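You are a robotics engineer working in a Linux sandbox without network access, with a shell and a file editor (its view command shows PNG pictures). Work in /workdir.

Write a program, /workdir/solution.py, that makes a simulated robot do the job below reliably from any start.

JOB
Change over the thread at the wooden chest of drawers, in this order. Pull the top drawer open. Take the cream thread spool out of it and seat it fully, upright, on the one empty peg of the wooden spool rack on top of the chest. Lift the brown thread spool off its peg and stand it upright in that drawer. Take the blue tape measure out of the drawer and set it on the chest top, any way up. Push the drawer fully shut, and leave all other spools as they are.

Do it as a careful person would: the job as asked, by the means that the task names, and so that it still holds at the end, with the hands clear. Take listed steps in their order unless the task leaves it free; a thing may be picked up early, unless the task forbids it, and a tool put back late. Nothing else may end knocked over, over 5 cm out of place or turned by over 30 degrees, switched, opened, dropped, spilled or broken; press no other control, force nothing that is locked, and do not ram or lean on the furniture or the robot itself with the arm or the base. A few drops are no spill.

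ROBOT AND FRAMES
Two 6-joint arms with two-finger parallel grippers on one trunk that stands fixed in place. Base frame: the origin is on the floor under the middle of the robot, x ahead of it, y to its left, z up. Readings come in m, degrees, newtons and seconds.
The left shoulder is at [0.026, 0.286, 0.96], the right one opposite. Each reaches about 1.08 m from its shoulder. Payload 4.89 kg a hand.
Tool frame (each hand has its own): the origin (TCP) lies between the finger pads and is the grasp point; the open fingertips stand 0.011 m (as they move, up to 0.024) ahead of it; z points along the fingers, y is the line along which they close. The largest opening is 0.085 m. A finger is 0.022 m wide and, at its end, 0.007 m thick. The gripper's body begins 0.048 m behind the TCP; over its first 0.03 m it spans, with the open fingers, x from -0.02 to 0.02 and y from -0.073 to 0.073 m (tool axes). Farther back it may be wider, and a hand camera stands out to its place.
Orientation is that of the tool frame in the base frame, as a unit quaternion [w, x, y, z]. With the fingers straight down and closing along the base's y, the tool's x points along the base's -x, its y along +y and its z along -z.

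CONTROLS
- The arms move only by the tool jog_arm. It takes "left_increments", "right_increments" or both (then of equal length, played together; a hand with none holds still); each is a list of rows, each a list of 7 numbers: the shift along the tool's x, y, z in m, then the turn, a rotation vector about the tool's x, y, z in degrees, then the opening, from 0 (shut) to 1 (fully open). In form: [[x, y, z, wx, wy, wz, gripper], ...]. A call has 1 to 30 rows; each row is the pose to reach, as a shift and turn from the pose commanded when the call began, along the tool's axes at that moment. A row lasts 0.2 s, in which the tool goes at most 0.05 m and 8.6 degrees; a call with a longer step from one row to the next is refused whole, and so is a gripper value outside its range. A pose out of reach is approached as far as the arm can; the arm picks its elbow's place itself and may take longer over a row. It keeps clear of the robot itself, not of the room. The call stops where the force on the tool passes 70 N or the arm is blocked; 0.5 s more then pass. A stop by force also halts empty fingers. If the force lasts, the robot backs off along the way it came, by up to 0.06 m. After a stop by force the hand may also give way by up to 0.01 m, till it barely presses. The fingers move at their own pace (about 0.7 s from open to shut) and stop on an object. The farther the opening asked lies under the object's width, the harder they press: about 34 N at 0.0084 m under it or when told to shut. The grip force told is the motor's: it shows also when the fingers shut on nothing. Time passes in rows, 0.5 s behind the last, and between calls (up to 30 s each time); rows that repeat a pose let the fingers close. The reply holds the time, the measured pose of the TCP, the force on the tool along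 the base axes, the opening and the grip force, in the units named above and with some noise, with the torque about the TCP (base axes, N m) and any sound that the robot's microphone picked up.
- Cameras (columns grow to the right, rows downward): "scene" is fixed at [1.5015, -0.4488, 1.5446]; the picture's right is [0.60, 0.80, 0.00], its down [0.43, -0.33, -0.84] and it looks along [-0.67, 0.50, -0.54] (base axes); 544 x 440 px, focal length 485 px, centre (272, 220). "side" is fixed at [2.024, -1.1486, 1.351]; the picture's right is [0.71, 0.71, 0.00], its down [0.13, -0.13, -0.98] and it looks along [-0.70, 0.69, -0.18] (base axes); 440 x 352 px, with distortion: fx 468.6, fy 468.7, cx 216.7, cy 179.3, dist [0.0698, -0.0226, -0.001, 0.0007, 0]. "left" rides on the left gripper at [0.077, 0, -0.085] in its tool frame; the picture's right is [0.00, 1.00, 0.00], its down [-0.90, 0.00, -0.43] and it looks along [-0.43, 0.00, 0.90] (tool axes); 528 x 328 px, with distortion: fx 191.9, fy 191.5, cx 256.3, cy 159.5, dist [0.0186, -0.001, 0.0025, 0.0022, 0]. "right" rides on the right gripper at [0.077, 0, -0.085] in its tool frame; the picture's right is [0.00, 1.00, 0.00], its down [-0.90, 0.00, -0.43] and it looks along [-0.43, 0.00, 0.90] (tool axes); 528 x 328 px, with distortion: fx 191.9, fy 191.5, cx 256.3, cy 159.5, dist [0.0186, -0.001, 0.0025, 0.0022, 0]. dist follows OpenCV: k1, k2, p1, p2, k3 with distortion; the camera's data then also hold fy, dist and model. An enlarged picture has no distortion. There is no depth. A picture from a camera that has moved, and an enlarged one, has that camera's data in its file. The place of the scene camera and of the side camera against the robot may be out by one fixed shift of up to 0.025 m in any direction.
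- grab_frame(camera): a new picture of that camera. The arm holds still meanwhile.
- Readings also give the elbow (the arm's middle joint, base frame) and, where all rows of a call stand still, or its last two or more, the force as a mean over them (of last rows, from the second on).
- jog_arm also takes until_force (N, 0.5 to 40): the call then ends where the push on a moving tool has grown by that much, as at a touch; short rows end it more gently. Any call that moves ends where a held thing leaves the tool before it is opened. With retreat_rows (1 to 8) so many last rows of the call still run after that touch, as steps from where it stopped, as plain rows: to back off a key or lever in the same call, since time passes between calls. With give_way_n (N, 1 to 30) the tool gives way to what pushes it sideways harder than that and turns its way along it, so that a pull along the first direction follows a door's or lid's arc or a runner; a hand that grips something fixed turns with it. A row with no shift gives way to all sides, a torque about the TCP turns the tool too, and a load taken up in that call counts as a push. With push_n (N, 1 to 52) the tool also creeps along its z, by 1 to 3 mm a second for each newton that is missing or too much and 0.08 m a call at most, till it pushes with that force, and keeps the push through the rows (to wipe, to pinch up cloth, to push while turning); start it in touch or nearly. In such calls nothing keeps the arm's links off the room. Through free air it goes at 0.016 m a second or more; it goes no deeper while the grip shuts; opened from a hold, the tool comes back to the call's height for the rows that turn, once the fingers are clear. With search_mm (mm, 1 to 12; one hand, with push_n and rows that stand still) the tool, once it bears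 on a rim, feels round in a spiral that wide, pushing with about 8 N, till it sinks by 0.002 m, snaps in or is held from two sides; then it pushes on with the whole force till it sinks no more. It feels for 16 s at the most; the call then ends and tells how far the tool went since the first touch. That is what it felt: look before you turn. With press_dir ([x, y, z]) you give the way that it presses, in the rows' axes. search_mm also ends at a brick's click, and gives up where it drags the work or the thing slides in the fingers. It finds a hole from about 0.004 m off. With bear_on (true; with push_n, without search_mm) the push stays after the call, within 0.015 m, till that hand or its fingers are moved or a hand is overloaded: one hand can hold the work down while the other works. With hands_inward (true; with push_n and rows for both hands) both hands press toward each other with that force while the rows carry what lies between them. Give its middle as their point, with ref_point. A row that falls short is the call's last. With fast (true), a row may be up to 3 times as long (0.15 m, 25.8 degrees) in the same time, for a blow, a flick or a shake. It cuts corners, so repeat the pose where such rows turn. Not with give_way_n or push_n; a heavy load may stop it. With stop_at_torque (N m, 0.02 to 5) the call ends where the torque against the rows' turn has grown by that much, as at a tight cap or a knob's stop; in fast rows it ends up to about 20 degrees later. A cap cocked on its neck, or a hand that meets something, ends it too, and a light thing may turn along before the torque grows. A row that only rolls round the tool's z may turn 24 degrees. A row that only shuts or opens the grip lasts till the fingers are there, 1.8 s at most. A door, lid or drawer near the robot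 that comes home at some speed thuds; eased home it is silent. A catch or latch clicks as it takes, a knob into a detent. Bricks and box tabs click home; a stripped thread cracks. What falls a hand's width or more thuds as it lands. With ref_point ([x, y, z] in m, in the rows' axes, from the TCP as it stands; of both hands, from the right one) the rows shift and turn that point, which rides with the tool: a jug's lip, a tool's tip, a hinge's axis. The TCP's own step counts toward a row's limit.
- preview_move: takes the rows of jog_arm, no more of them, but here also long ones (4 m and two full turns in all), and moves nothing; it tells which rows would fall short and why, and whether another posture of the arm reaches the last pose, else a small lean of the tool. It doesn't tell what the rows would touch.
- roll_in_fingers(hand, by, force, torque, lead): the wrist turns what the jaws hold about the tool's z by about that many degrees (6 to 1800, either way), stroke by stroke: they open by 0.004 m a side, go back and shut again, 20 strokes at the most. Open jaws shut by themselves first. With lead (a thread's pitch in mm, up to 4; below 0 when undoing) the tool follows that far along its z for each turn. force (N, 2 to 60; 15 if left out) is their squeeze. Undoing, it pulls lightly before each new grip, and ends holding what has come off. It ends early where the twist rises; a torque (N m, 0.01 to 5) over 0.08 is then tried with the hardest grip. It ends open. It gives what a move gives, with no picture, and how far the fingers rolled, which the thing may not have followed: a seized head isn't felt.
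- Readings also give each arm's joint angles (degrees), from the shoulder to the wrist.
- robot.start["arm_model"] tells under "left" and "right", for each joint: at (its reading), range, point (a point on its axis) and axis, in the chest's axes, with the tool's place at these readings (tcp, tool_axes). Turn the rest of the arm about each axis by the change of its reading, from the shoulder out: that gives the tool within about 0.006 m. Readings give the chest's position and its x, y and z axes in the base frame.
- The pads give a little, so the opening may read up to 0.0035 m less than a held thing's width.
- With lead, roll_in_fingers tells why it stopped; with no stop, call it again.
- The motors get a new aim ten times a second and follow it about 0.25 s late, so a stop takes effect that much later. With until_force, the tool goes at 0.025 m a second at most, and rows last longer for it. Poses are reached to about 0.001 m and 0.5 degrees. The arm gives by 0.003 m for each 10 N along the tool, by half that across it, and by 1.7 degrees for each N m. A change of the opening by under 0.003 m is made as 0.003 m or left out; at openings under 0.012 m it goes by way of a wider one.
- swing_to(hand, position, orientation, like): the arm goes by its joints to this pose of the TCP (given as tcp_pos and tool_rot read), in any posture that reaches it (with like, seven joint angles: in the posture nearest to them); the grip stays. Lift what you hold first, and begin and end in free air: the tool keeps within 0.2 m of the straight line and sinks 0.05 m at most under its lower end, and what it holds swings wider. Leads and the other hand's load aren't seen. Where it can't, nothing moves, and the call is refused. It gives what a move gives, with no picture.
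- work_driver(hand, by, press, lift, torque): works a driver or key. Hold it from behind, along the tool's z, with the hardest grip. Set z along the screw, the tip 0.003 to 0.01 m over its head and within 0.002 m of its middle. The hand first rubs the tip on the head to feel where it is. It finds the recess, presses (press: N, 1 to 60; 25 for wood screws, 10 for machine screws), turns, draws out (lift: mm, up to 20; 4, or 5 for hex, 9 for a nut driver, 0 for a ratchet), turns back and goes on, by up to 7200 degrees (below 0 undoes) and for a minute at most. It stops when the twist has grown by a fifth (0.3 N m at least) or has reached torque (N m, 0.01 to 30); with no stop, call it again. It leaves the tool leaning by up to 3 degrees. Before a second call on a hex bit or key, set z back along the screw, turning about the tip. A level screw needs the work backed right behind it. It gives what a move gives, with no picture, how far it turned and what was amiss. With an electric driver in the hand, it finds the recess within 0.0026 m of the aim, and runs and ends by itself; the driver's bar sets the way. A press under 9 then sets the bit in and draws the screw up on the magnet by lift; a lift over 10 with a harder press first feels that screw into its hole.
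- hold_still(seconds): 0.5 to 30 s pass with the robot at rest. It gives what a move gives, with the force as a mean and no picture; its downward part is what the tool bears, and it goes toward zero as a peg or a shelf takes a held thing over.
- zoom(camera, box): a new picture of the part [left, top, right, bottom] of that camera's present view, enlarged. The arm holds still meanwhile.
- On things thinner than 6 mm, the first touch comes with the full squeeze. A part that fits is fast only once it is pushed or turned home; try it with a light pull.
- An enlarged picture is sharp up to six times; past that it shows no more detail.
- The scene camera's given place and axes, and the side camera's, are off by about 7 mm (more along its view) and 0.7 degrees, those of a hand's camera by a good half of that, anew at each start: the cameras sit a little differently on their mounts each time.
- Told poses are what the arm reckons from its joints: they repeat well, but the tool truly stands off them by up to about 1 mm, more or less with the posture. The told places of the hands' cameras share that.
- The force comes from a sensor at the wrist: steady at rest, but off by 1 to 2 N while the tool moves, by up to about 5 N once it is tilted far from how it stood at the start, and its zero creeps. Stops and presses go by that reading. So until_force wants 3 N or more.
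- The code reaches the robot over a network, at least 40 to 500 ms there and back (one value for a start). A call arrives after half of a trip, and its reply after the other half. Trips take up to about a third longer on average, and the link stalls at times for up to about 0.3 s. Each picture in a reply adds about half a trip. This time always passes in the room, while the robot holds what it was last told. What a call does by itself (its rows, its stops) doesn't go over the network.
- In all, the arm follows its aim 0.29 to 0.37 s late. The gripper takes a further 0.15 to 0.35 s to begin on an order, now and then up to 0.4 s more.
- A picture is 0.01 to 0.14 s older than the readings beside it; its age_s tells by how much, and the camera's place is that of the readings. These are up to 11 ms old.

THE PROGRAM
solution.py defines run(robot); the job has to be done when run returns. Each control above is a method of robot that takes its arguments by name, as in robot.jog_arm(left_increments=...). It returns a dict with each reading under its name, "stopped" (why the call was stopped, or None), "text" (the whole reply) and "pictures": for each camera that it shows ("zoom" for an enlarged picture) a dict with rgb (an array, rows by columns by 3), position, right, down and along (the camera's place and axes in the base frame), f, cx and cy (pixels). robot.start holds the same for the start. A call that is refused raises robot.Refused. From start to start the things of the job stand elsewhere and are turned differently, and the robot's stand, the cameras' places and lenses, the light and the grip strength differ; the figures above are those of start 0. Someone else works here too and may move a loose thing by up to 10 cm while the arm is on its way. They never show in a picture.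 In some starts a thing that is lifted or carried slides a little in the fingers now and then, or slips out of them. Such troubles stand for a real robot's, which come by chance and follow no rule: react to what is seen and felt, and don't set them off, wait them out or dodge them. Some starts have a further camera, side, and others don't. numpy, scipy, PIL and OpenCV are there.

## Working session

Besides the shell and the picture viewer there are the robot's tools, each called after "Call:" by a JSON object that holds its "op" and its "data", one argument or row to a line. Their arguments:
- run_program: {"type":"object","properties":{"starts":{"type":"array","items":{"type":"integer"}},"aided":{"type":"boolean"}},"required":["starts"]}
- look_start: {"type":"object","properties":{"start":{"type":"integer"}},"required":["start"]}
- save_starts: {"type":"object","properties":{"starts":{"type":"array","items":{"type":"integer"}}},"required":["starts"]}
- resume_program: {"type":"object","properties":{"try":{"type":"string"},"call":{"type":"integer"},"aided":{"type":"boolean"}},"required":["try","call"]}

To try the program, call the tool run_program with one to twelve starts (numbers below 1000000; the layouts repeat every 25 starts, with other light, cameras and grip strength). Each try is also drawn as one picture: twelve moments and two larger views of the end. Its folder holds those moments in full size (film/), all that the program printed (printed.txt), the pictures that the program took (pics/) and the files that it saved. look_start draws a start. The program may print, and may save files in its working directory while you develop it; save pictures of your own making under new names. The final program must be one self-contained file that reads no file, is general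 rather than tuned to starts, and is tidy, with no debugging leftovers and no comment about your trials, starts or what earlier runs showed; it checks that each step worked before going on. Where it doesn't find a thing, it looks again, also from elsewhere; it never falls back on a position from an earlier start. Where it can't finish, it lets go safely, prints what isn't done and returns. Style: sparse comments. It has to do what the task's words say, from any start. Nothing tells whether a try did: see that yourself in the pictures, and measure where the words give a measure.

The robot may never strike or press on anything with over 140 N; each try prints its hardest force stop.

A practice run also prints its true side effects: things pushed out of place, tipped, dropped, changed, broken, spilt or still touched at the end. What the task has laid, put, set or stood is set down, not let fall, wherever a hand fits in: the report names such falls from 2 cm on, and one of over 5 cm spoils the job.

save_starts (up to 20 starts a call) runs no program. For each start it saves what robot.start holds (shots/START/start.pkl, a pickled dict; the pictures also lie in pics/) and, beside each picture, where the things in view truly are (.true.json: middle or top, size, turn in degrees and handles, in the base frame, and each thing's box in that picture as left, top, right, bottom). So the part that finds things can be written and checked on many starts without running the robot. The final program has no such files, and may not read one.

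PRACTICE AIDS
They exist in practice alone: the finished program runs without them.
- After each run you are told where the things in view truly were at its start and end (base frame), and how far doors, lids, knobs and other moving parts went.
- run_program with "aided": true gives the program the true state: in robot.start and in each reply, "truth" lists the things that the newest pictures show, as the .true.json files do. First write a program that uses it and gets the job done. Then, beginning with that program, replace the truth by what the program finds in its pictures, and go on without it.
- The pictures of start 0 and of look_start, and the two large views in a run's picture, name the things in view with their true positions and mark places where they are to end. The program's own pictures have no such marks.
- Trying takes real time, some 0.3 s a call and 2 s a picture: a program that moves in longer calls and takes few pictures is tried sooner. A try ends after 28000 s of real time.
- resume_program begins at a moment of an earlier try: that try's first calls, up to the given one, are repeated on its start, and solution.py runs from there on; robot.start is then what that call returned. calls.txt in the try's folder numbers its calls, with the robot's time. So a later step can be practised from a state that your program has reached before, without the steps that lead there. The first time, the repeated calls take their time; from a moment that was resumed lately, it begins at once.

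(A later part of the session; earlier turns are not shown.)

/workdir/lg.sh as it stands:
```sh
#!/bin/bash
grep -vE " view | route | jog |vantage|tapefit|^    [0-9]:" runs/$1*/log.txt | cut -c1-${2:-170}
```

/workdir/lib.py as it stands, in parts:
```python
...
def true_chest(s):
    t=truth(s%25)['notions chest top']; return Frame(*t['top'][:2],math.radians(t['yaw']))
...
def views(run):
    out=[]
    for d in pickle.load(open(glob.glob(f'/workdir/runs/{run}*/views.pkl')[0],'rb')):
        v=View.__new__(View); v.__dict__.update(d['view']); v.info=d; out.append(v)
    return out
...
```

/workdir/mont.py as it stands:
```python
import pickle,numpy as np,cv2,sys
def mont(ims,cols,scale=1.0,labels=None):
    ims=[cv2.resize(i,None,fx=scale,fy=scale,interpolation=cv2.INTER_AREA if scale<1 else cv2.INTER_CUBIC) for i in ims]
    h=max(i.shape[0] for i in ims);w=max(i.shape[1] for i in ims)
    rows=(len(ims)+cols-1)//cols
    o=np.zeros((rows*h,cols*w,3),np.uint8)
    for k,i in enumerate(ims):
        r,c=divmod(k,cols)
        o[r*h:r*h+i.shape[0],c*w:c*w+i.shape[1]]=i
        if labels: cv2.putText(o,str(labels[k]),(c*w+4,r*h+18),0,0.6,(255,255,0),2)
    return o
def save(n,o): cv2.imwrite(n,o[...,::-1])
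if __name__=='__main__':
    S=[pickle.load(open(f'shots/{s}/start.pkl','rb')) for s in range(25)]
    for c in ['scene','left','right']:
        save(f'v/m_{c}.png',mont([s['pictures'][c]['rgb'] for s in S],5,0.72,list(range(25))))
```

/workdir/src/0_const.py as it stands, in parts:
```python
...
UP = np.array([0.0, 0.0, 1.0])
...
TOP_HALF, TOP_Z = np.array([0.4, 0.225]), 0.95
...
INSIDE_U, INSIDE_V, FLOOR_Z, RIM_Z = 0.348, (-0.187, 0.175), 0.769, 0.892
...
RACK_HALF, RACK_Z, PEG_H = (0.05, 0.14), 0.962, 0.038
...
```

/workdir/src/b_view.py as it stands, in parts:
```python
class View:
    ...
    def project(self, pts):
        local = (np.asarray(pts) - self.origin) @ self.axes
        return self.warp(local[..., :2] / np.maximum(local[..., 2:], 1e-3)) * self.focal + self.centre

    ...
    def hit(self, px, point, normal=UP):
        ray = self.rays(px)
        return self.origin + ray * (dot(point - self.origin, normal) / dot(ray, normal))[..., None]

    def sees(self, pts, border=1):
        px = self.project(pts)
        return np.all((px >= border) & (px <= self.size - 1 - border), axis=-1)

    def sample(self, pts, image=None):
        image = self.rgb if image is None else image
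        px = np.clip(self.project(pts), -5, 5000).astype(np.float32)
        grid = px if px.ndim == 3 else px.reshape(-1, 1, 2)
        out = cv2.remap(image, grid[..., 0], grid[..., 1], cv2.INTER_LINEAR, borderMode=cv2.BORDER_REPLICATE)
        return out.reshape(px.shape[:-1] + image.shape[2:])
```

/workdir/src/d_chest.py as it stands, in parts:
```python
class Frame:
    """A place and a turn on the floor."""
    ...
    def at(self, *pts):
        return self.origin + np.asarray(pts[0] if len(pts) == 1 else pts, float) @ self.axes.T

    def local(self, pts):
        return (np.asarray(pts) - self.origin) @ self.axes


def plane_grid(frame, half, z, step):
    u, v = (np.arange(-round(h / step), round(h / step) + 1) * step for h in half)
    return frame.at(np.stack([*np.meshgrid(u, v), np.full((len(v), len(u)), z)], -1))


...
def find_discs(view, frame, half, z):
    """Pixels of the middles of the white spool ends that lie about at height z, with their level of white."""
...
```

View /workdir/v/a.png

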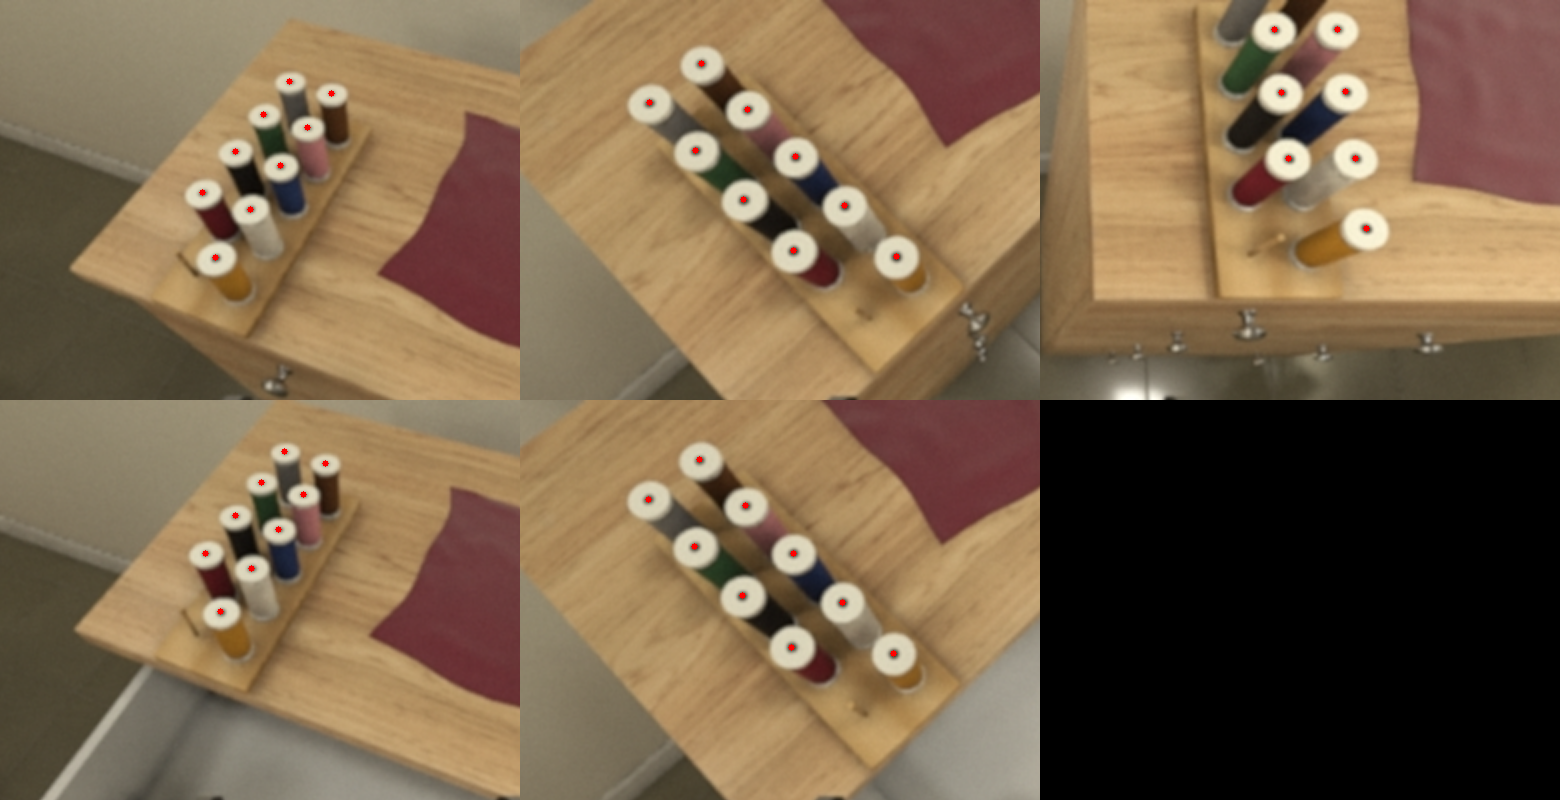

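```bash
cd /workdir && grep -n " view \|seated\|again\|gripped\|bring\|TROUBLE" runs/011_start4/log.txt | sed -n 14,34p | cut -c1-80; grep -n -B6 -A3 "left the tool" runs/011_start18/log.txt | cut -c1-220; ls runs/011_start18 runs/011_start18/pics | head -60; cat runs/011_start18/calls.txt | sed -n 60,75p | cut -c1-250
```

```text
75:[33 78 137]  view 12 435
88:[36 92 162]  view 13 680
89:[36 92 162] again T([0.5425 0.3759 0.769 ],h0.0540,c[0.63 0.57 0.45]) T([0.54
93:[39 99 169] gripped 0.0288 [ 0.4 -0.8  0.2] [-0.0003  0.0001  0.0003]
94:[40 99 171]  view 14 268
96:[41 102 176] bring [-0.2731 -0.1885  0.962 ] -5.1833014124227645
99:[43 108 187]  view 15 192
100:[43 108 187] rack again F(0.9629,0.2408,225.09) F(0.9616,0.2406,225.47) [0 1
101:[44 108 189]  view 16 271
108:[50 120 208]  view 17 499
109:[50 120 208] seated T([0.9036 0.3299 0.962 ],h0.0540) None
110:[50 120 208] TROUBLE the spool is not on its peg
115:[53 125 215]  view 18 192
120:[56 136 230]  view 19 192
132:[56 136 231] TROUBLE the rack does not show one empty peg
134:[57 136 232]  view 20 192
138:[59 141 238]  view 21 192
150:[59 141 239] TROUBLE the rack does not show one empty peg
152:[60 141 241]  view 22 192
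156:[62 146 247]  view 23 192
168:[62 146 247] TROUBLE the rack does not show one empty peg
127-[66 165 271]  jog left 1 [0.6732 0.3138 1.0079] [0.8 0.5 0.1] 0.0279 {} None
128-[66 165 271] gripped 0.0279 [0.8 0.5 0.1] [-0.0003  0.0003 -0.    ]
129-[67 165 273]  view 21 300
130-[68 168 277]  jog left 7 [0.6735 0.3128 1.0736] [ 0.6  0.8 -0.7] 0.0279 {} None
131-[68 168 278] bring [-0.3    -0.4361  0.769 ] -0.7887718389948173
132-[68 168 278]  route left 2 [0.0087 0.0332]
133:[69 171 285]  jog left 19 [ 0.6267 -0.0407  1.0756] [0.4 0.6 0.2] 0.0184 {} stopped in row 13 (left hand): the held thing left the tool; the commanded pose is now the measured one
134:[69 171 285] TROUBLE the left arm was stopped: stopped in row 13 (left hand): the held thing left the tool; the commanded pose is now the measured one
135-[69 171 292] plan right 0 [0.    0.    0.046] 139.96383512734326 -3.103773283362806
136-[69 171 292]  route left 1 [0.05   0.0236]
137-[70 182 305]  jog left 12 [0.3448 0.1774 1.2912] [ 0.7 -0.1 -0.2] 0.0184 {} None
runs/011_start18:
calls.txt
film
film.png
log.txt
pics
printed.txt
solution.py
views.pkl

runs/011_start18/pics:
000_left.json
000_left.png
000_right.json
000_right.png
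000_scene.json
000_scene.png
000_side.json
000_side.png
001_scene.json
001_scene.png
005_left.json
005_left.png
011_left.json
011_left.png
015_left.json
015_left.png
017_left.json
017_left.png
020_left.json
020_left.png
027_right.json
027_right.png
042_right.json
042_right.png
045_right.json
045_right.png
047_right.json
047_right.png
050_right.json
050_right.png
051_zoom.json
051_zoom.png
052_zoom.json
052_zoom.png
054_right.json
054_right.png
055_zoom.json
055_zoom.png
056_zoom.json
056_zoom.png
060_zoom.json
060_zoom.png
065_zoom.json
065_zoom.png
069_right.json
069_right.png
070_zoom.json
070_zoom.png
078_zoom.json
60 154.1 s jog_arm
61 155.7 s jog_arm
62 159.0 s jog_arm
63 159.1 s zoom
64 160.7 s jog_arm
65 163.7 s jog_arm
66 165.1 s jog_arm
67 165.2 s zoom
68 167.5 s jog_arm
69 171.3 s jog_arm
70 181.9 s jog_arm
71 185.4 s jog_arm
72 185.5 s zoom
73 187.2 s jog_arm
74 190.4 s jog_arm
75 191.8 s jog_arm
```

```bash
cd /workdir && cat > t14.py <<'E'
from lib import *
vs=views('011_start4'); v2=views('011_start18')
ims=[vs[i].rgb for i in (13,14,15,16,17)]+[v2[i].rgb for i in (20,21,22,23)]
print([i.shape for i in ims])
save("v/a.png",mont([cv2.resize(i,(528,328)) for i in ims],3,1.0))
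E
python3 t14.py
```

```text
[(328, 528, 3), (328, 528, 3), (328, 528, 3), (328, 528, 3), (328, 528, 3), (328, 528, 3), (328, 528, 3), (328, 528, 3), (328, 528, 3)]
```

View /workdir/v/a.png

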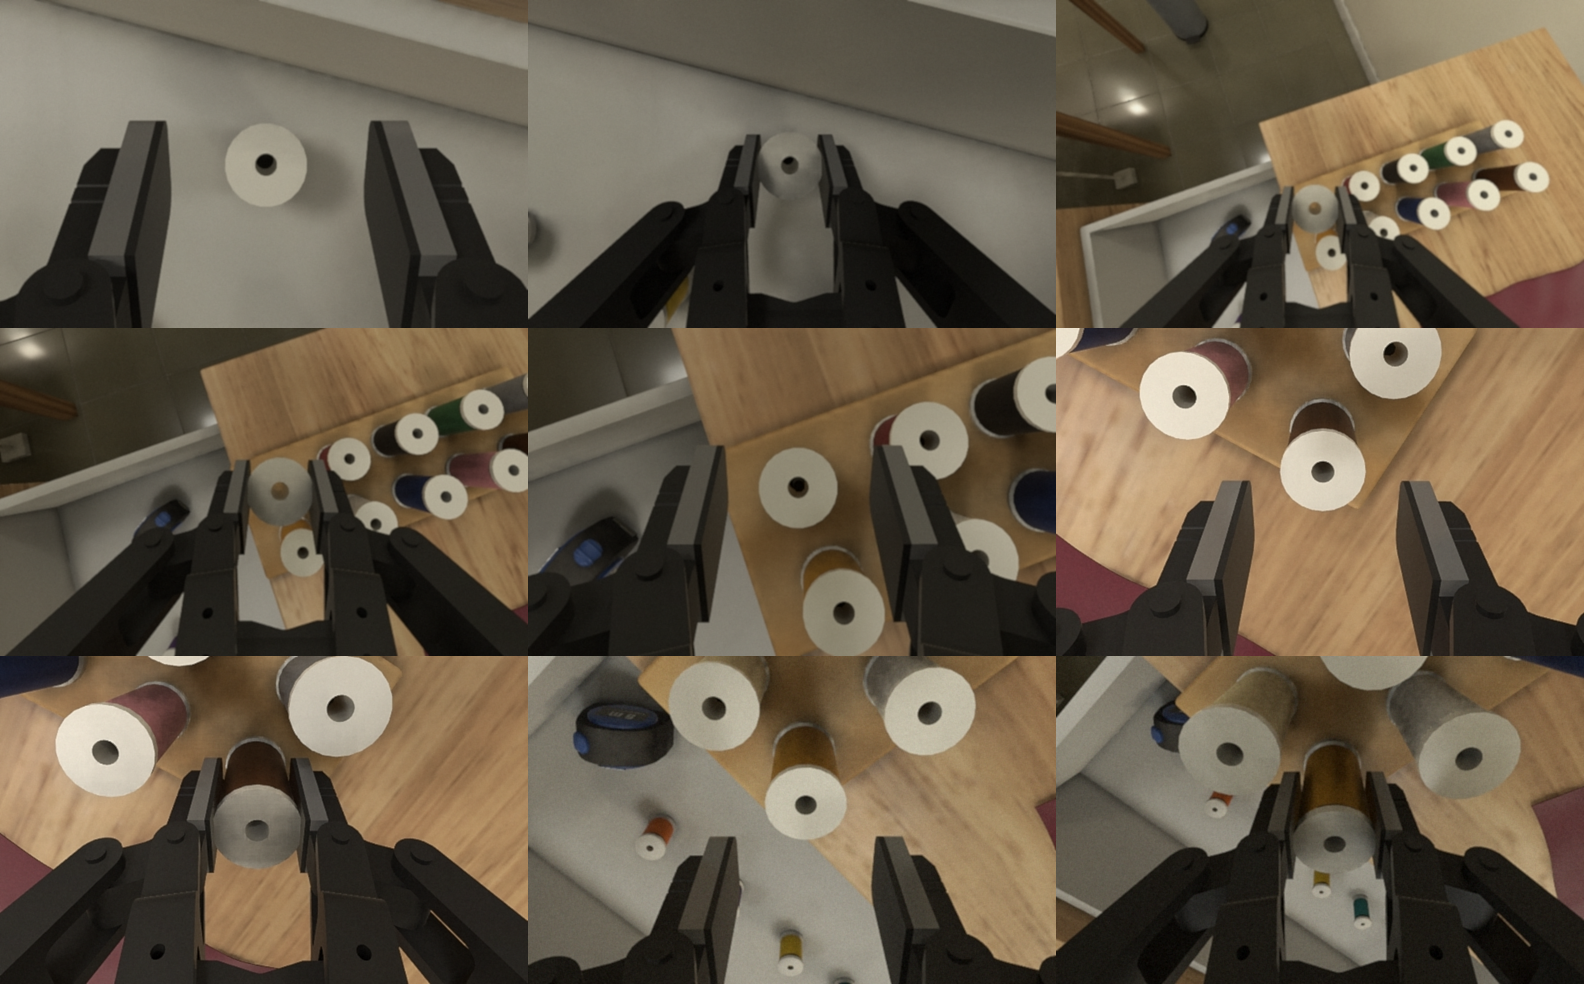

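```bash
cd /workdir && grep "lowered\|slid \|TROUBLE" runs/01*/log.txt | cut -c6-150; cat runs/011_start18/printed.txt | tail -20 | cut -c1-300
```

```text
010_start0/log.txt:[22 67 112] slid 0.33969837041680745
010_start0/log.txt:[54 127 227] lowered [ 0.0004 -0.      0.0036] [-0.4 -0.2  1. ]
010_start0/log.txt:[68 157 283] lowered [ 0.     -0.0003  0.0005] [ 0.4 -1.   0.9]
010_start0/log.txt:[95 215 380] lowered [-0.      0.0001  0.0004] [ 0.2 -0.5 -2.4]
010_start0/log.txt:[107 252 444] slid 0.000199998840057706
010_start1/log.txt:[17 48 94] slid 0.339198702017672
010_start1/log.txt:[43 101 204] lowered [-0.      0.0002 -0.0004] [-0.4 -0.5 -0.1]
010_start1/log.txt:[59 137 265] lowered [-0.0003 -0.0007  0.0003] [ 0.9 -0.5  3.9]
010_start1/log.txt:[72 154 297] TROUBLE the tape measure was not found
010_start1/log.txt:[80 164 316] TROUBLE the tape measure was not found
010_start1/log.txt:[88 174 338] TROUBLE the tape measure was not found
010_start1/log.txt:[96 183 358] TROUBLE the tape measure was not found
010_start1/log.txt:[104 193 377] TROUBLE the tape measure was not found
010_start5/log.txt:[22 66 115] slid 0.34039676195285157
010_start5/log.txt:[56 141 251] lowered [0.0004 0.0004 0.0001] [-0.2  0.9  1.9]
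010_start5/log.txt:[59 144 261] TROUBLE it is out of the hands' reach
010_start5/log.txt:[59 144 264] TROUBLE it is out of the hands' reach
010_start5/log.txt:[59 144 268] TROUBLE it is out of the hands' reach
010_start5/log.txt:[59 144 271] TROUBLE it is out of the hands' reach
010_start5/log.txt:[59 144 274] TROUBLE it is out of the hands' reach
011_start1/log.txt:[9 20 35] TROUBLE the views of the rack disagree
011_start1/log.txt:[26 67 117] slid 0.3394098358315438
011_start1/log.txt:[52 120 213] lowered [-0.0005 -0.0001 -0.0002] [-0.3  0.2  0.5]
011_start1/log.txt:[66 147 265] lowered [-0.0001  0.0003  0.0007] [0.8 0.1 3.4]
011_start1/log.txt:[81 175 309] lowered [0.     0.0005 0.0064] [-0.5  0.  -2.7]
011_start1/log.txt:[94 218 378] slid 0.00028263299396295464
011_start18/log.txt:[25 82 131] slid 0.3401999953503192
011_start18/log.txt:[56 143 236] lowered [-0.0002 -0.0005  0.0004] [-0.6  0.3  1.2]
011_start18/log.txt:[69 171 285] TROUBLE the left arm was stopped: stopped in row 13 (left hand): the held thing left the tool; the commanded pos
011_start18/log.txt:[81 203 349] lowered [-0.0003  0.0001  0.0004] [-0.3  0.1  1.5]
011_start18/log.txt:[96 235 405] lowered [0.0003 0.     0.0068] [-0.6  0.1 -1. ]
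011_start18/log.txt:[109 280 480] slid -0.008000061525972007
011_start18/log.txt:[111 285 487] TROUBLE the drawer did not go all the way
011_start18/log.txt:[116 296 504] slid -0.00699993548596428
011_start18/log.txt:[118 301 512] TROUBLE the drawer did not go all the way
011_start18/log.txt:[123 311 529] slid -0.0029999362827812866
011_start2/log.txt:[19 73 112] slid 0.339754539298153
011_start2/log.txt:[45 134 214] lowered [-0.0004  0.0005  0.0004] [ 0.3 -0.1  0.6]
011_start2/log.txt:[60 169 271] lowered [-0.0001 -0.0003 -0.0003] [ 0.4 -2.1  0.5]
011_start2/log.txt:[76 214 341] lowered [0.0002 0.     0.    ] [ 0.2 -0.4 -1.8]
011_start2/log.txt:[89 261 417] slid -0.0002116191907616746
011_start4/log.txt:[17 51 95] slid 0.3396237236446726
011_start4/log.txt:[24 66 120] TROUBLE the rack does not show one empty peg
011_start4/log.txt:[47 116 201] lowered [-0.0002  0.0005 -0.0003] [0.6 2.3 0.8]
011_start4/log.txt:[50 120 208] TROUBLE the spool is not on its peg
011_start4/log.txt:[56 136 231] TROUBLE the rack does not show one empty peg
011_start4/log.txt:[59 141 239] TROUBLE the rack does not show one empty peg
011_start4/log.txt:[62 146 247] TROUBLE the rack does not show one empty peg
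011_start5/log.txt:[22 68 116] slid 0.33889715529193715
011_start5/log.txt:[55 145 248] lowered [ 0.0001 -0.0005  0.    ] [0.2 1.  1.4]
011_start5/log.txt:[71 179 308] lowered [-0.0003  0.0001  0.001 ] [ 0.8 -0.2  1.2]
011_start5/log.txt:[88 218 371] lowered [ 0.0002 -0.0006  0.0002] [ 0.4  0.5 -2.2]
011_start5/log.txt:[101 262 439] slid -0.005799968292140583
011_start5/log.txt:[103 266 445] TROUBLE the drawer did not go all the way
011_start5/log.txt:[108 276 457] slid -0.00019999890662553968
011_start8/log.txt:[21 70 109] slid 0.33919911434392763
011_start8/log.txt:[52 130 217] lowered [-0.0004 -0.     -0.0002] [0.3 0.7 0.1]
011_start8/log.txt:[69 171 288] lowered [-0.0004 -0.0004  0.0004] [0.4 0.4 0.3]
011_start8/log.txt:[87 214 352] lowered [ 0.0004 -0.      0.0002] [ 2.5  1.  -3.4]
011_start8/log.txt:[99 254 413] slid -0.006899716804967669
011_start8/log.txt:[101 258 418] TROUBLE the drawer did not go all the way
011_start8/log.txt:[106 269 430] slid -0.00039999864911747254
stow_brown: the left arm was stopped: stopped in row 13 (left hand): the held thing left the tool; the commanded pose is now the measured one
shut_drawer: the drawer did not go all the way
shut_drawer: the drawer did not go all the way
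Done.
```

```bash
cd /workdir && grep -A40 "knob offset" runs/011_start18/log.txt | sed -n 1,8p | cut -c1-200; grep -A9 "103 252 427. knob offset" runs/011_start18/log.txt | cut -c1-200;  grep -A9 "knob offset" runs/011_start5/log.txt | cut -c1-200 | tail -22
```

```text
[20 59 87] knob offset 0.001751928020565589
[21 64 92]  jog right 7 [0.6997 0.049  0.8316] [-0.4 -0.3  1. ] 0.0605 {'until_force': 8} None
[22 65 94]  jog right 1 [0.6986 0.0488 0.8311] [-4.4 -1.1  0.7] 0.034 {} None
[23 71 105]  jog right 21 [ 0.6986 -0.0595  0.8311] [ 0.5 13.5  1.1] 0.034 {'until_force': 30, 'give_way_n': 10} None
[24 77 117]  jog right 21 [ 0.6986 -0.1769  0.8311] [ 2.4 13.8  1.2] 0.034 {'until_force': 30, 'give_way_n': 10} None
[25 82 131]  jog right 21 [ 0.6987 -0.2914  0.831 ] [ 0.1 14.1  0.9] 0.034 {'until_force': 30, 'give_way_n': 10} None
[25 82 131] slid 0.3401999953503192
[26 84 134]  jog right 1 [ 0.6987 -0.2913  0.831 ] [0.2 0.7 0.8] 0.0598 {} None
[103 252 427] knob offset -0.0002706666666666322
[104 257 432]  jog right 6 [ 0.6991 -0.2916  0.831 ] [ 0.1 -0.2  1.6] 0.0605 {'until_force': 8} None
[105 258 435]  jog right 1 [ 0.6988 -0.2916  0.8311] [-3.6 -0.8  3.3] 0.034 {} None
[106 264 445]  jog right 21 [ 0.6986 -0.1858  0.8314] [ -3.7 -12.9   1.2] 0.034 {'until_force': 30, 'give_way_n': 10} None
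[107 269 457]  jog right 21 [ 0.6986 -0.0701  0.8313] [ -6.7 -13.    1.4] 0.034 {'until_force': 30, 'give_way_n': 10} None
[108 275 469]  jog right 21 [0.6987 0.041  0.831 ] [ -7.4 -12.7   1.5] 0.034 {'until_force': 30, 'give_way_n': 10} None
[109 280 480]  jog right 22 [0.6986 0.0566 0.8311] [-12.8 -23.7   1.5] 0.034 {'until_force': 15} None
[109 280 480] slid -0.008000061525972007
[110 282 484]  jog right 1 [0.6986 0.0565 0.831 ] [ 0.  -0.1  1.3] 0.0595 {} None
[111 285 487]  jog right 8 [ 0.6989 -0.01    0.8586] [-0.1  0.5  1.1] 0.0595 {} None
[24 73 123] vantage right [-0.4584 -0.2926  1.262 ] 6.644943549249875
--
[95 235 394] knob offset 0.00024133333333336827
[96 239 398]  jog right 7 [ 0.8006 -0.2894  0.8308] [1.7 2.4 1.1] 0.0605 {'until_force': 8} None
[97 240 400]  jog right 1 [ 0.7991 -0.2892  0.8305] [-5.5  2.2  2.3] 0.034 {} None
[98 246 409]  jog right 21 [ 0.7994 -0.185   0.8306] [ -4.3 -10.8   1. ] 0.034 {'until_force': 30, 'give_way_n': 10} None
[99 251 421]  jog right 21 [ 0.7994 -0.0682  0.8308] [ -0.7 -10.4   0.4] 0.034 {'until_force': 30, 'give_way_n': 10} None
[100 257 431]  jog right 21 [0.7994 0.0421 0.8306] [ 5.7 -8.8  0.6] 0.034 {'until_force': 30, 'give_way_n': 10} None
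[101 262 439]  jog right 22 [0.7994 0.0555 0.8307] [  6.3 -20.9   0.6] 0.034 {'until_force': 15} None
[101 262 439] slid -0.005799968292140583
[102 264 442]  jog right 1 [0.7993 0.0558 0.8309] [1.7 2.4 0.5] 0.0605 {} None
[103 266 445]  jog right 8 [ 0.7967 -0.0086  0.8573] [0.8 2.8 0.6] 0.0605 {} None
--
[105 268 448] knob offset 0.0017730870712401416
[106 272 451]  jog right 7 [0.7985 0.0495 0.8309] [1.2 2.4 1.1] 0.0605 {'until_force': 8} None
[107 273 453]  jog right 1 [0.7993 0.049  0.8309] [5.  3.  0.9] 0.034 {} None
[108 276 457]  jog right 15 [0.7993 0.0492 0.8309] [2.3 2.7 1.4] 0.034 {'until_force': 15} stopped in row 9 (right hand): the force on the tool changed by as much as was asked; the commanded pose now 
[108 276 457] slid -0.00019999890662553968
[109 277 459]  jog right 1 [0.7986 0.049  0.8309] [1.3 2.3 0.9] 0.0608 {} None
[110 279 462]  jog right 8 [ 0.8003 -0.0286  0.8472] [1.2 2.5 1. ] 0.0608 {} None
[110 279 462]  route right 1 [0.0241 0.0484]
[111 284 466]  jog right 19 [ 0.5165 -0.2137  1.2039] [0.1 1.2 0.2] 0.0608 {} None
```

```bash
cd /workdir && for r in 010_start0 011_start1 011_start18; do echo $r; grep -A1 "gripped\|bring\|rack again" runs/$r/log.txt | grep -v "route\|^--" | cut -c1-70; grep -B1 -A0 "jog" runs/$r/log.txt | grep " view" | cut -c1-40 | tr '\n' ';'; echo; done
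```

```text
010_start0
[46 113 195] gripped 0.0275 [ 0.1 -0.4  0.6] [ 0.0004  0.0002 -0.0002]
[47 113 196]  view 15 308
[48 116 203] bring [-0.2735 -0.1885  0.962 ] -4.804758243211312
[50 120 212] rack again F(0.6997,0.2094,360.07) F(0.7014,0.2110,360.36
[51 120 213]  view 17 271
[62 143 255] gripped 0.0289 [-0.7 -0.3  0.5] [-0.     -0.0006  0.0005]
[63 143 257]  view 20 266
[64 146 262] bring [-0.28   -0.3058  0.769 ] 1.6793094176270582
[88 197 345] gripped 0.032 [-0.9  0.   0.1] [ 0.     -0.0002 -0.0001]
[89 197 346]  view 30 296
[90 200 352] bring [-0.34  -0.165  0.95 ] 4.954763461976064
[47 113 196]  view 15 308;[51 120 213]  view 17 271;[63 143 257]  view 20 266;[66 151 274]  view 21 269;[89 197 346]  view 30 296;[93 210 372]  view 31 313;
011_start1
[44 106 184] gripped 0.0275 [-0.1 -0.2  0.1] [ 0.     -0.0001 -0.0002]
[45 106 186]  view 16 282
[46 109 191] bring [-0.2734 -0.1887  0.962 ] -4.658853623760323
[48 113 200] rack again F(0.9612,0.2422,224.91) F(0.9619,0.2419,224.84
[49 113 202]  view 18 306
[60 134 236] gripped 0.0291 [-0.8 -1.6  0.8] [-0.0007  0.0004  0.0005]
[61 134 238]  view 21 299
[62 136 242] bring [ 0.06   -0.3157  0.769 ] 1.9470614456335347
[75 164 288] gripped 0.032 [ 0.  -0.4 -1. ] [ 0.0002 -0.0001 -0.0004]
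[76 164 289]  view 25 297
[77 167 294] bring [-0.1   -0.175  0.95 ] 6.000260493589968
[45 106 186]  view 16 282;[49 113 202]  view 18 306;[61 134 238]  view 21 299;[64 142 255]  view 22 270;[76 164 289]  view 25 297;[79 170 302]  view 26 312;
011_start18
[48 128 207] gripped 0.0289 [-0.4  0.1  0.6] [ 0.0003 -0.0004  0.0005]
[49 128 208]  view 16 318
[50 131 214] bring [-0.2734 -0.1881  0.962 ] -4.403788913230653
[52 135 220] rack again F(0.6499,0.2093,-0.06) F(0.6495,0.2106,0.07) [
[53 135 222]  view 18 295
[66 165 271] gripped 0.0279 [0.8 0.5 0.1] [-0.0003  0.0003 -0.    ]
[67 165 273]  view 21 300
[68 168 278] bring [-0.3    -0.4361  0.769 ] -0.7887718389948173
[75 192 322] gripped 0.0292 [-0.4 -0.3  1. ] [ 0.0002  0.0001 -0.0003]
[76 192 324]  view 23 283
[77 194 330] bring [-0.06   -0.3161  0.769 ] 2.220078423930668
[90 222 379] gripped 0.032 [-0.1  0.5  1.3] [0.0001 0.0003 0.0001]
[91 222 380]  view 27 281
[92 225 386] bring [-0.15  -0.165  0.95 ] 6.574903096532891
[49 128 208]  view 16 318;[53 135 222]  view 18 295;[67 165 273]  view 21 300;[76 192 324]  view 23 283;[79 198 339]  view 24 287;[91 222 380]  view 27 281;[94 231 398]  view 28 346;
```

```bash
cd /workdir && cat > t14.py <<'E'
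from lib import *
ims=[]
def rect(v,f=520,w=390,h=330):
    # common virtual view, centred on TCP
    c=v.project(v.info['pos']); s=f/v.focal[0]
    M=np.array([[s,0,w/2-s*c[0]],[0,s,h*0.55-s*c[1]]])
    im=cv2.warpAffine(v.rgb,M,(w,h),flags=cv2.INTER_CUBIC)
    return (255*(im/255.)**0.6).astype(np.uint8)
for r,idx in (('010_start0',(15,17,30,31)),('011_start1',(16,18,25,26)),('011_start18',(16,18,27,28))):
    vs=views(r)
    for i in idx:
        ims.append(rect(vs[i]))
        T=vs[i].info['truth']
        for t in T:
            if np.linalg.norm(np.array(t.get('middle',t.get('top',[9,9,9])))-vs[i].info['pos'])<0.05: print(r,i,t['name'],(np.array(t.get('middle',t.get('top')))-vs[i].info['pos'])@vs[i].info['rot'],{k:v for k,v in t.items() if k not in('name','box','middle')})
save("v/a.png",mont(ims,4,1.0))
E
python3 t14.py
```

```text
(no output)
```

View /workdir/v/a.png

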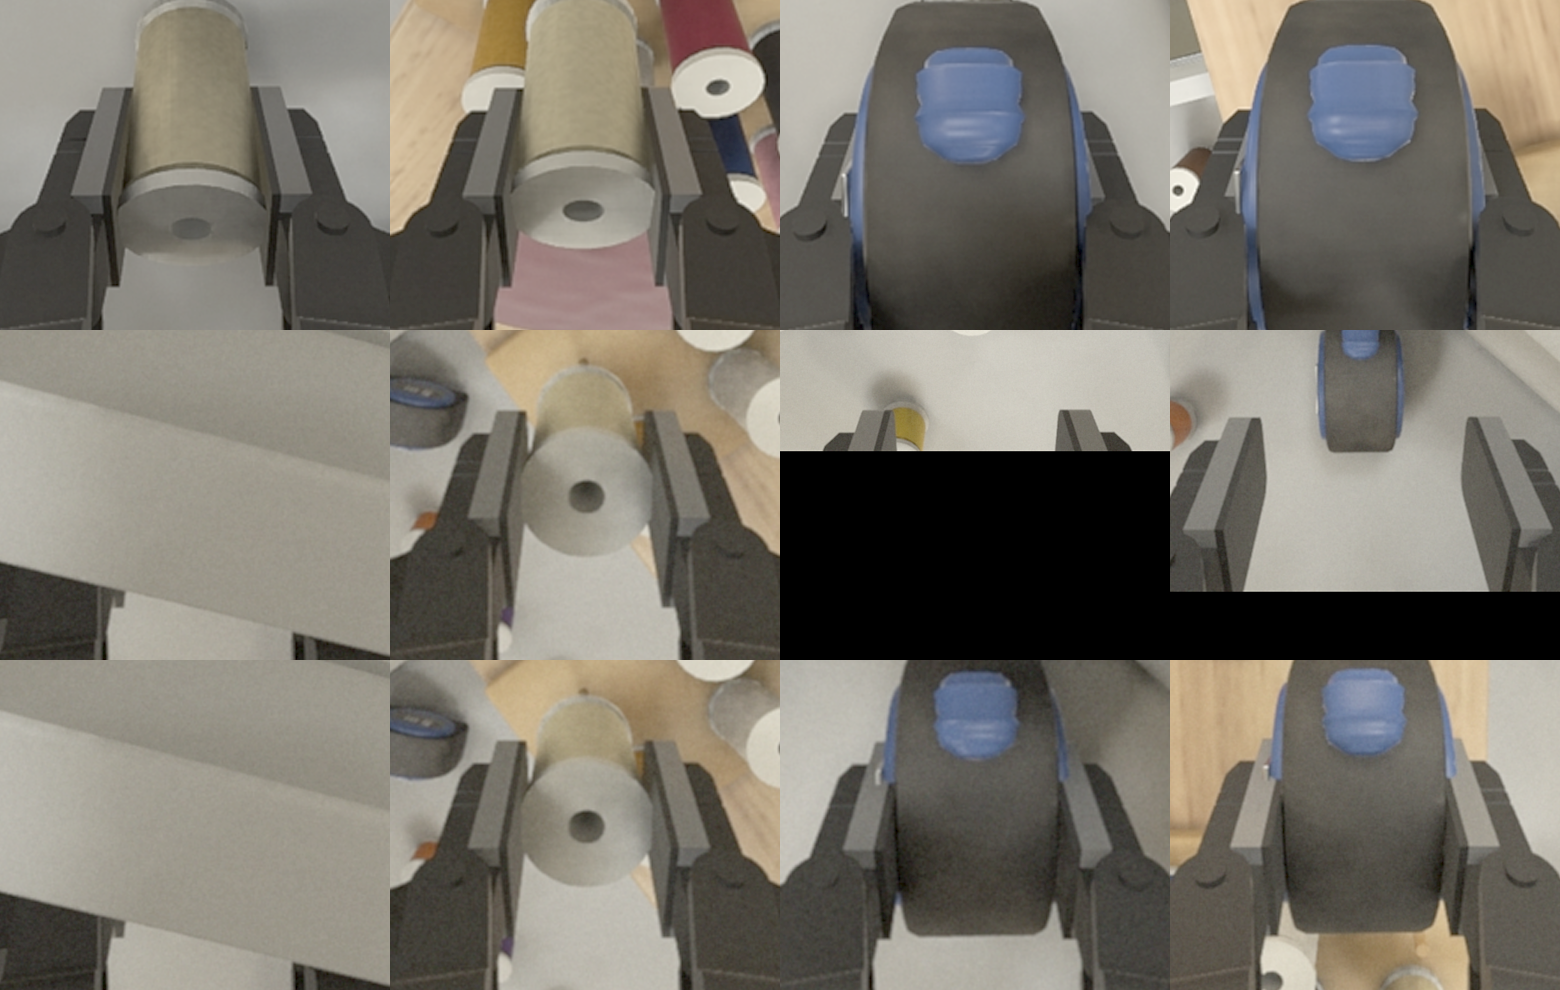

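```bash
cd /workdir && sed -i "s#glob.glob(f'/workdir/runs/{run}\*/views.pkl')\[0\]#f'/workdir/runs/{run}/views.pkl'#" lib.py && sed -i 's#runs/$1\*/#runs/$1/#' lg.sh && cat > t14.py <<'E'
from lib import *
vs=views('011_start18')
for i in (21,22,24,25,26,29):
    T=vs[i].info['truth']
    print(i,[t for t in T if 'brown' in t['name']] if isinstance(T,list) else T.keys())
print(vs[5].info['truth'][:2])
v1=views('011_start1')
save("v/a.png",mont([vs[i].rgb for i in (24,25,26,29)]+[v1[i].rgb for i in (25,26)],3,1.0))
E
python3 t14.py | cut -c1-600; ls runs/011_start18/film
```

```text
21 []
22 []
24 []
25 []
26 []
29 []
[{'name': 'top notions chest drawer', 'centre': [0.9, 0.228, 0.81], 'handles': [[0.699, 0.058, 0.831], [1.101, 0.058, 0.831]], 'moves': 'slides', 'axis': [0.0, -1.0, 0.0], 'now': 0.0, 'shut_open': [0.0, 0.343]}, {'name': 'free peg', 'top': [0.627, 0.106, 0.962], 'size': [0.032, 0.032], 'yaw': 0.0}]
00_0s.png
01_18s.png
02_43s.png
03_64s.png
04_82s.png
05_102s.png
06_131s.png
07_154s.png
08_192s.png
09_231s.png
10_280s.png
11_320s.png
```

View /workdir/v/a.png

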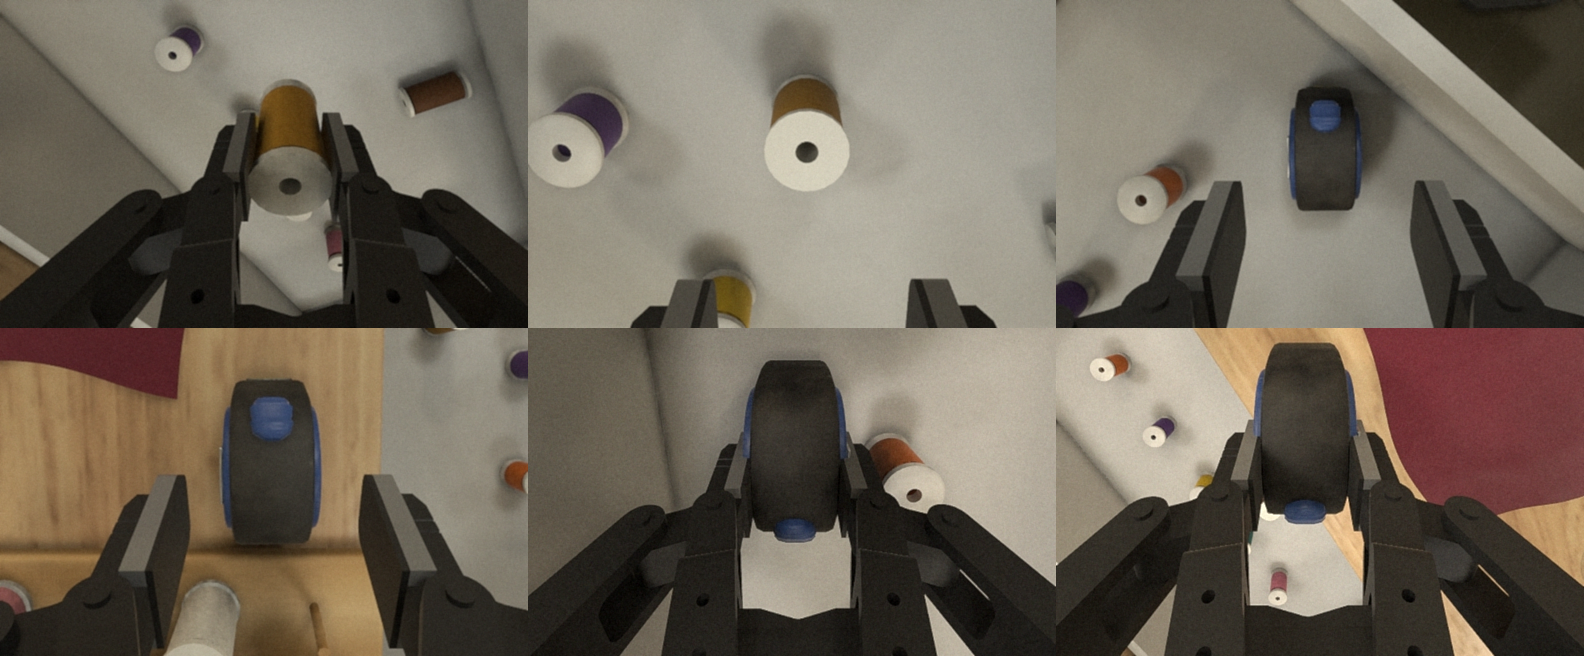

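```bash
cd /workdir && cat > t14.py <<'E'
from lib import *
vs=views('011_start18')
for i in (1,9,12,17,24,29):
    print(i,[t['name'] for t in vs[i].info['truth']])
print([t for t in vs[12].info['truth'] if 'spool' in t['name'] or 'tape' in t['name']][:4])
import re
for r in ('010_start0','011_start1','011_start2','011_start4','011_start5','011_start8','011_start18'):
    vs=views(r); s=int(r.split('start')[1]); ch=true_chest(s); rack=Frame(*ch.at(-.25,-.085,0)[:2],ch.yaw)
    out=[]
    for i,v in enumerate(vs):
        if v.focal[0]>200: continue
        tops=v.hit(find_discs(v,rack,RACK_HALF,1.016),UP*1.016)
        if len(tops)>5:
            w=np.median(v.sample(tops+[0.009,0,0]),0)
            g=ch.at(np.array([[-.35,v_,TOP_Z] for v_ in np.arange(-.2,.2,.02)]+[[-.15,v_,TOP_Z] for v_ in np.arange(-.2,-.13,.02)])); wood=np.median(v.sample(g)[v.sees(g)],0)
            out.append(f"{v.info['arm'][0]}{i} w{w.astype(int)} wood{np.round(wood/w,2)}")
        g=plane_grid(Frame(*ch.at(0,-.38,0)[:2],ch.yaw),(.3,.1),FLOOR_Z,.02).reshape(-1,3)
        if v.sees(g).mean()>.9 and i>5 and v.origin[2]<1.25 and ch.local(v.origin)[1]<-.25:
            f=np.median(v.sample(g),0); out.append(f"{v.info['arm'][0]}{i} floor{f.astype(int)} {np.round(f/f[1],2)}")
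    print(r,*out[:3],*[o for o in out[3:] if 'floor' in o][:2],sep=' | ')
E
python3 t14.py | cut -c1-700
```

```text
1 ['top notions chest drawer', 'free peg', 'thread spool', 'notions chest top', 'thread spool', 'thread spool', 'thread spool', 'thread spool', 'thread spool', 'thread spool', 'thread spool', 'spool rack', 'thread spool']
9 ['top notions chest drawer', 'thread spool', 'free peg', 'thread spool', 'top notions chest drawer inside', 'tape measure', 'notions chest top', 'silk reel', 'silk reel', 'silk reel', 'thread spool', 'silk reel', 'thread spool', 'thread spool', 'thread spool', 'thread spool']
12 ['top notions chest drawer', 'thread spool', 'free peg', 'thread spool', 'top notions chest drawer inside', 'tape measure', 'notions chest top', 'thread spool', 'thread spool', 'thread spool', 'thread spool', 'thread spool', 'spool rack', 'silk reel', 'thread spool', 'thread spool']
17 ['top notions chest drawer', 'thread spool', 'free peg', 'thread spool', 'top notions chest drawer inside', 'tape measure', 'notions chest top', 'thread spool', 'thread spool', 'thread spool', 'thread spool', 'thread spool', 'spool rack', 'thread spool', 'thread spool', 'thread spool']
24 ['top notions chest drawer', 'thread spool', 'free peg', 'thread spool', 'top notions chest drawer inside', 'tape measure', 'notions chest top', 'thread spool', 'silk reel', 'silk reel', 'silk reel', 'silk reel', 'thread spool', 'thread spool', 'thread spool', 'spool rack']
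29 ['top notions chest drawer', 'thread spool', 'free peg', 'thread spool', 'top notions chest drawer inside', 'tape measure', 'notions chest top', 'thread spool', 'thread spool', 'thread spool', 'thread spool', 'spool rack', 'thread spool', 'thread spool', 'thread spool', 'fabric offcut']
[{'name': 'thread spool', 'centre': [0.58, -0.16, 0.796], 'size': [0.029, 0.029, 0.054], 'yaw': -130.0, 'tilt': 0, 'foot_top_z': [0.769, 0.823]}, {'name': 'thread spool', 'centre': [0.673, 0.314, 0.989], 'size': [0.029, 0.029, 0.054], 'yaw': 0.0, 'tilt': 0, 'foot_top_z': [0.962, 1.016]}, {'name': 'tape measure', 'centre': [0.612, -0.04, 0.803], 'size': [0.072, 0.032, 0.067], 'yaw': -139.0, 'tilt': 1, 'foot_top_z': [0.769, 0.836]}, {'name': 'thread spool', 'centre': [0.673, 0.106, 0.989], 'size': [0.029, 0.029, 0.054], 'yaw': 0.0, 'tilt': 0, 'foot_top_z': [0.962, 1.016]}]
010_start0 | l0 w[243 238 216] wood[0.79 0.66 0.52] | l1 w[245 237 214] wood[0.8  0.67 0.5 ] | l2 w[240 233 209] wood[0.82 0.69 0.54] | r8 floor[196 193 182] [1.02 1.   0.94] | r11 floor[185 182 171] [1.02 1.   0.94]
011_start1 | l0 w[255 248 220] wood[0.86 0.72 0.57] | l1 w[255 255 235] wood[0.93 0.75 0.58] | l2 w[254 249 221] wood[0.85 0.7  0.54] | l9 floor[197 187 170] [1.05 1.   0.91] | l12 floor[171 162 147] [1.06 1.   0.91]
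011_start2 | l0 w[255 255 246] wood[0.99 0.81 0.62] | l1 w[255 255 249] wood[0.98 0.8  0.6 ] | l2 w[255 255 236] wood[0.85 0.68 0.52] | l8 floor[191 179 165] [1.07 1.   0.92] | l24 floor[140 106  72] [1.32 1.   0.68]
011_start4 | l0 w[213 205 181] wood[0.84 0.72 0.57] | l1 w[222 216 190] wood[0.82 0.69 0.55] | l2 w[220 214 187] wood[0.81 0.68 0.52] | l7 floor[187 181 165] [1.03 1.   0.91] | l10 floor[169 164 149] [1.03 1.   0.91]
011_start5 | l0 w[241 237 217] wood[0.8  0.67 0.54] | l1 w[226 223 204] wood[0.8  0.66 0.52] | l2 w[240 234 212] wood[0.84 0.72 0.57] | r8 floor[167 154 142] [1.08 1.   0.92] | r11 floor[165 153 141] [1.08 1.   0.92]
011_start8 | l0 w[199 196 179] wood[0.79 0.64 0.49] | l1 w[206 203 188] wood[0.81 0.66 0.52] | l2 w[200 193 179] wood[0.84 0.71 0.54] | r8 floor[204 189 173] [1.08 1.   0.92] | r11 floor[196 182 166] [1.08 1.   0.91]
011_start18 | l1 w[254 244 226] wood[0.75 0.63 0.49] | l2 w[250 241 217] wood[0.82 0.69 0.55] | l3 w[235 225 204] wood[0.81 0.68 0.53] | r9 floor[200 195 178] [1.03 1.   0.91] | r12 floor[188 183 166] [1.03 1.   0.91]
```

```bash
cd /workdir && cat > t14.py <<'E'
from lib import *
vs=views('011_start18')
for i in (24,26,28,29,30):
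    print(i,[t for t in vs[i].info['truth'] if 'spool' in t['name'] and t.get('tilt',0)>5])
print([t for t in vs[12].info['truth'] if 'reel' in t['name']][:1])
T=json.load(open(glob.glob('shots/0/pics/*scene.true.json')[0]))['things']
for t in T:
    if 'spool' not in t['name'][-5:]: print({k:v for k,v in t.items() if k!='box'})
E
python3 t14.py | cut -c1-400; grep -h "laid" runs/01*/log.txt | cut -c1-150
```

```text
24 [{'name': 'thread spool', 'centre': [0.955, 0.069, 0.783], 'size': [0.029, 0.029, 0.054], 'yaw': 173.0, 'tilt': 90, 'foot_top_z': [0.764, 0.802]}]
26 [{'name': 'thread spool', 'centre': [0.955, 0.069, 0.783], 'size': [0.029, 0.029, 0.054], 'yaw': 173.0, 'tilt': 90, 'foot_top_z': [0.764, 0.802]}]
28 [{'name': 'thread spool', 'centre': [0.955, 0.069, 0.783], 'size': [0.029, 0.029, 0.054], 'yaw': 173.0, 'tilt': 90, 'foot_top_z': [0.764, 0.802]}]
29 [{'name': 'thread spool', 'centre': [0.955, 0.069, 0.783], 'size': [0.029, 0.029, 0.054], 'yaw': 173.0, 'tilt': 90, 'foot_top_z': [0.764, 0.802]}]
30 [{'name': 'thread spool', 'centre': [0.955, 0.069, 0.783], 'size': [0.029, 0.029, 0.054], 'yaw': 173.0, 'tilt': 90, 'foot_top_z': [0.764, 0.802]}]
[{'name': 'silk reel', 'centre': [0.7, -0.101, 0.791], 'size': [0.028, 0.028, 0.043], 'yaw': -90.0, 'tilt': 0, 'foot_top_z': [0.769, 0.812]}]
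{'name': 'top notions chest drawer', 'centre': [0.95, 0.228, 0.81], 'handles': [[0.749, 0.058, 0.831], [1.151, 0.058, 0.831]], 'moves': 'slides', 'axis': [0.0, -1.0, 0.0], 'now': 0.0, 'shut_open': [0.0, 0.343]}
{'name': 'free peg', 'top': [0.677, 0.106, 0.962], 'size': [0.032, 0.032], 'yaw': 0.0}
{'name': 'notions chest top', 'top': [0.95, 0.295, 0.95], 'size': [0.788, 0.438], 'yaw': 0.0}
{'name': 'spool rack', 'centre': [0.7, 0.21, 0.975], 'size': [0.1, 0.28, 0.05], 'yaw': 0.0, 'tilt': 0, 'foot_top_z': [0.95, 1.0]}
[98 218 386] laid T([0.6102 0.1287 0.95  ],h0.0670,yaw-14.8) T([0.6089 0.1279 0.95  ],h0.0670,yaw-15.5)
[84 178 314] laid T([0.7909 0.2    0.95  ],h0.0670,yaw-165.1) T([0.7908 0.2018 0.95  ],h0.0670,yaw15.2)
[99 239 410] laid T([0.7502 0.1285 0.95  ],h0.0670,yaw-180.0) T([0.7523 0.1289 0.95  ],h0.0670,yaw0.6)
[79 218 347] laid T([0.8341 0.2274 0.95  ],h0.0670,yaw-150.4) T([0.8348 0.2284 0.95  ],h0.0670,yaw28.0)
[91 222 377] laid T([0.6594 0.1291 0.95  ],h0.0670,yaw-164.8) T([0.6606 0.1283 0.95  ],h0.0670,yaw13.7)
[90 217 359] laid T([0.6597 0.1288 0.95  ],h0.0670,yaw-134.9) T([0.6601 0.1295 0.95  ],h0.0670,yaw45.4)
```

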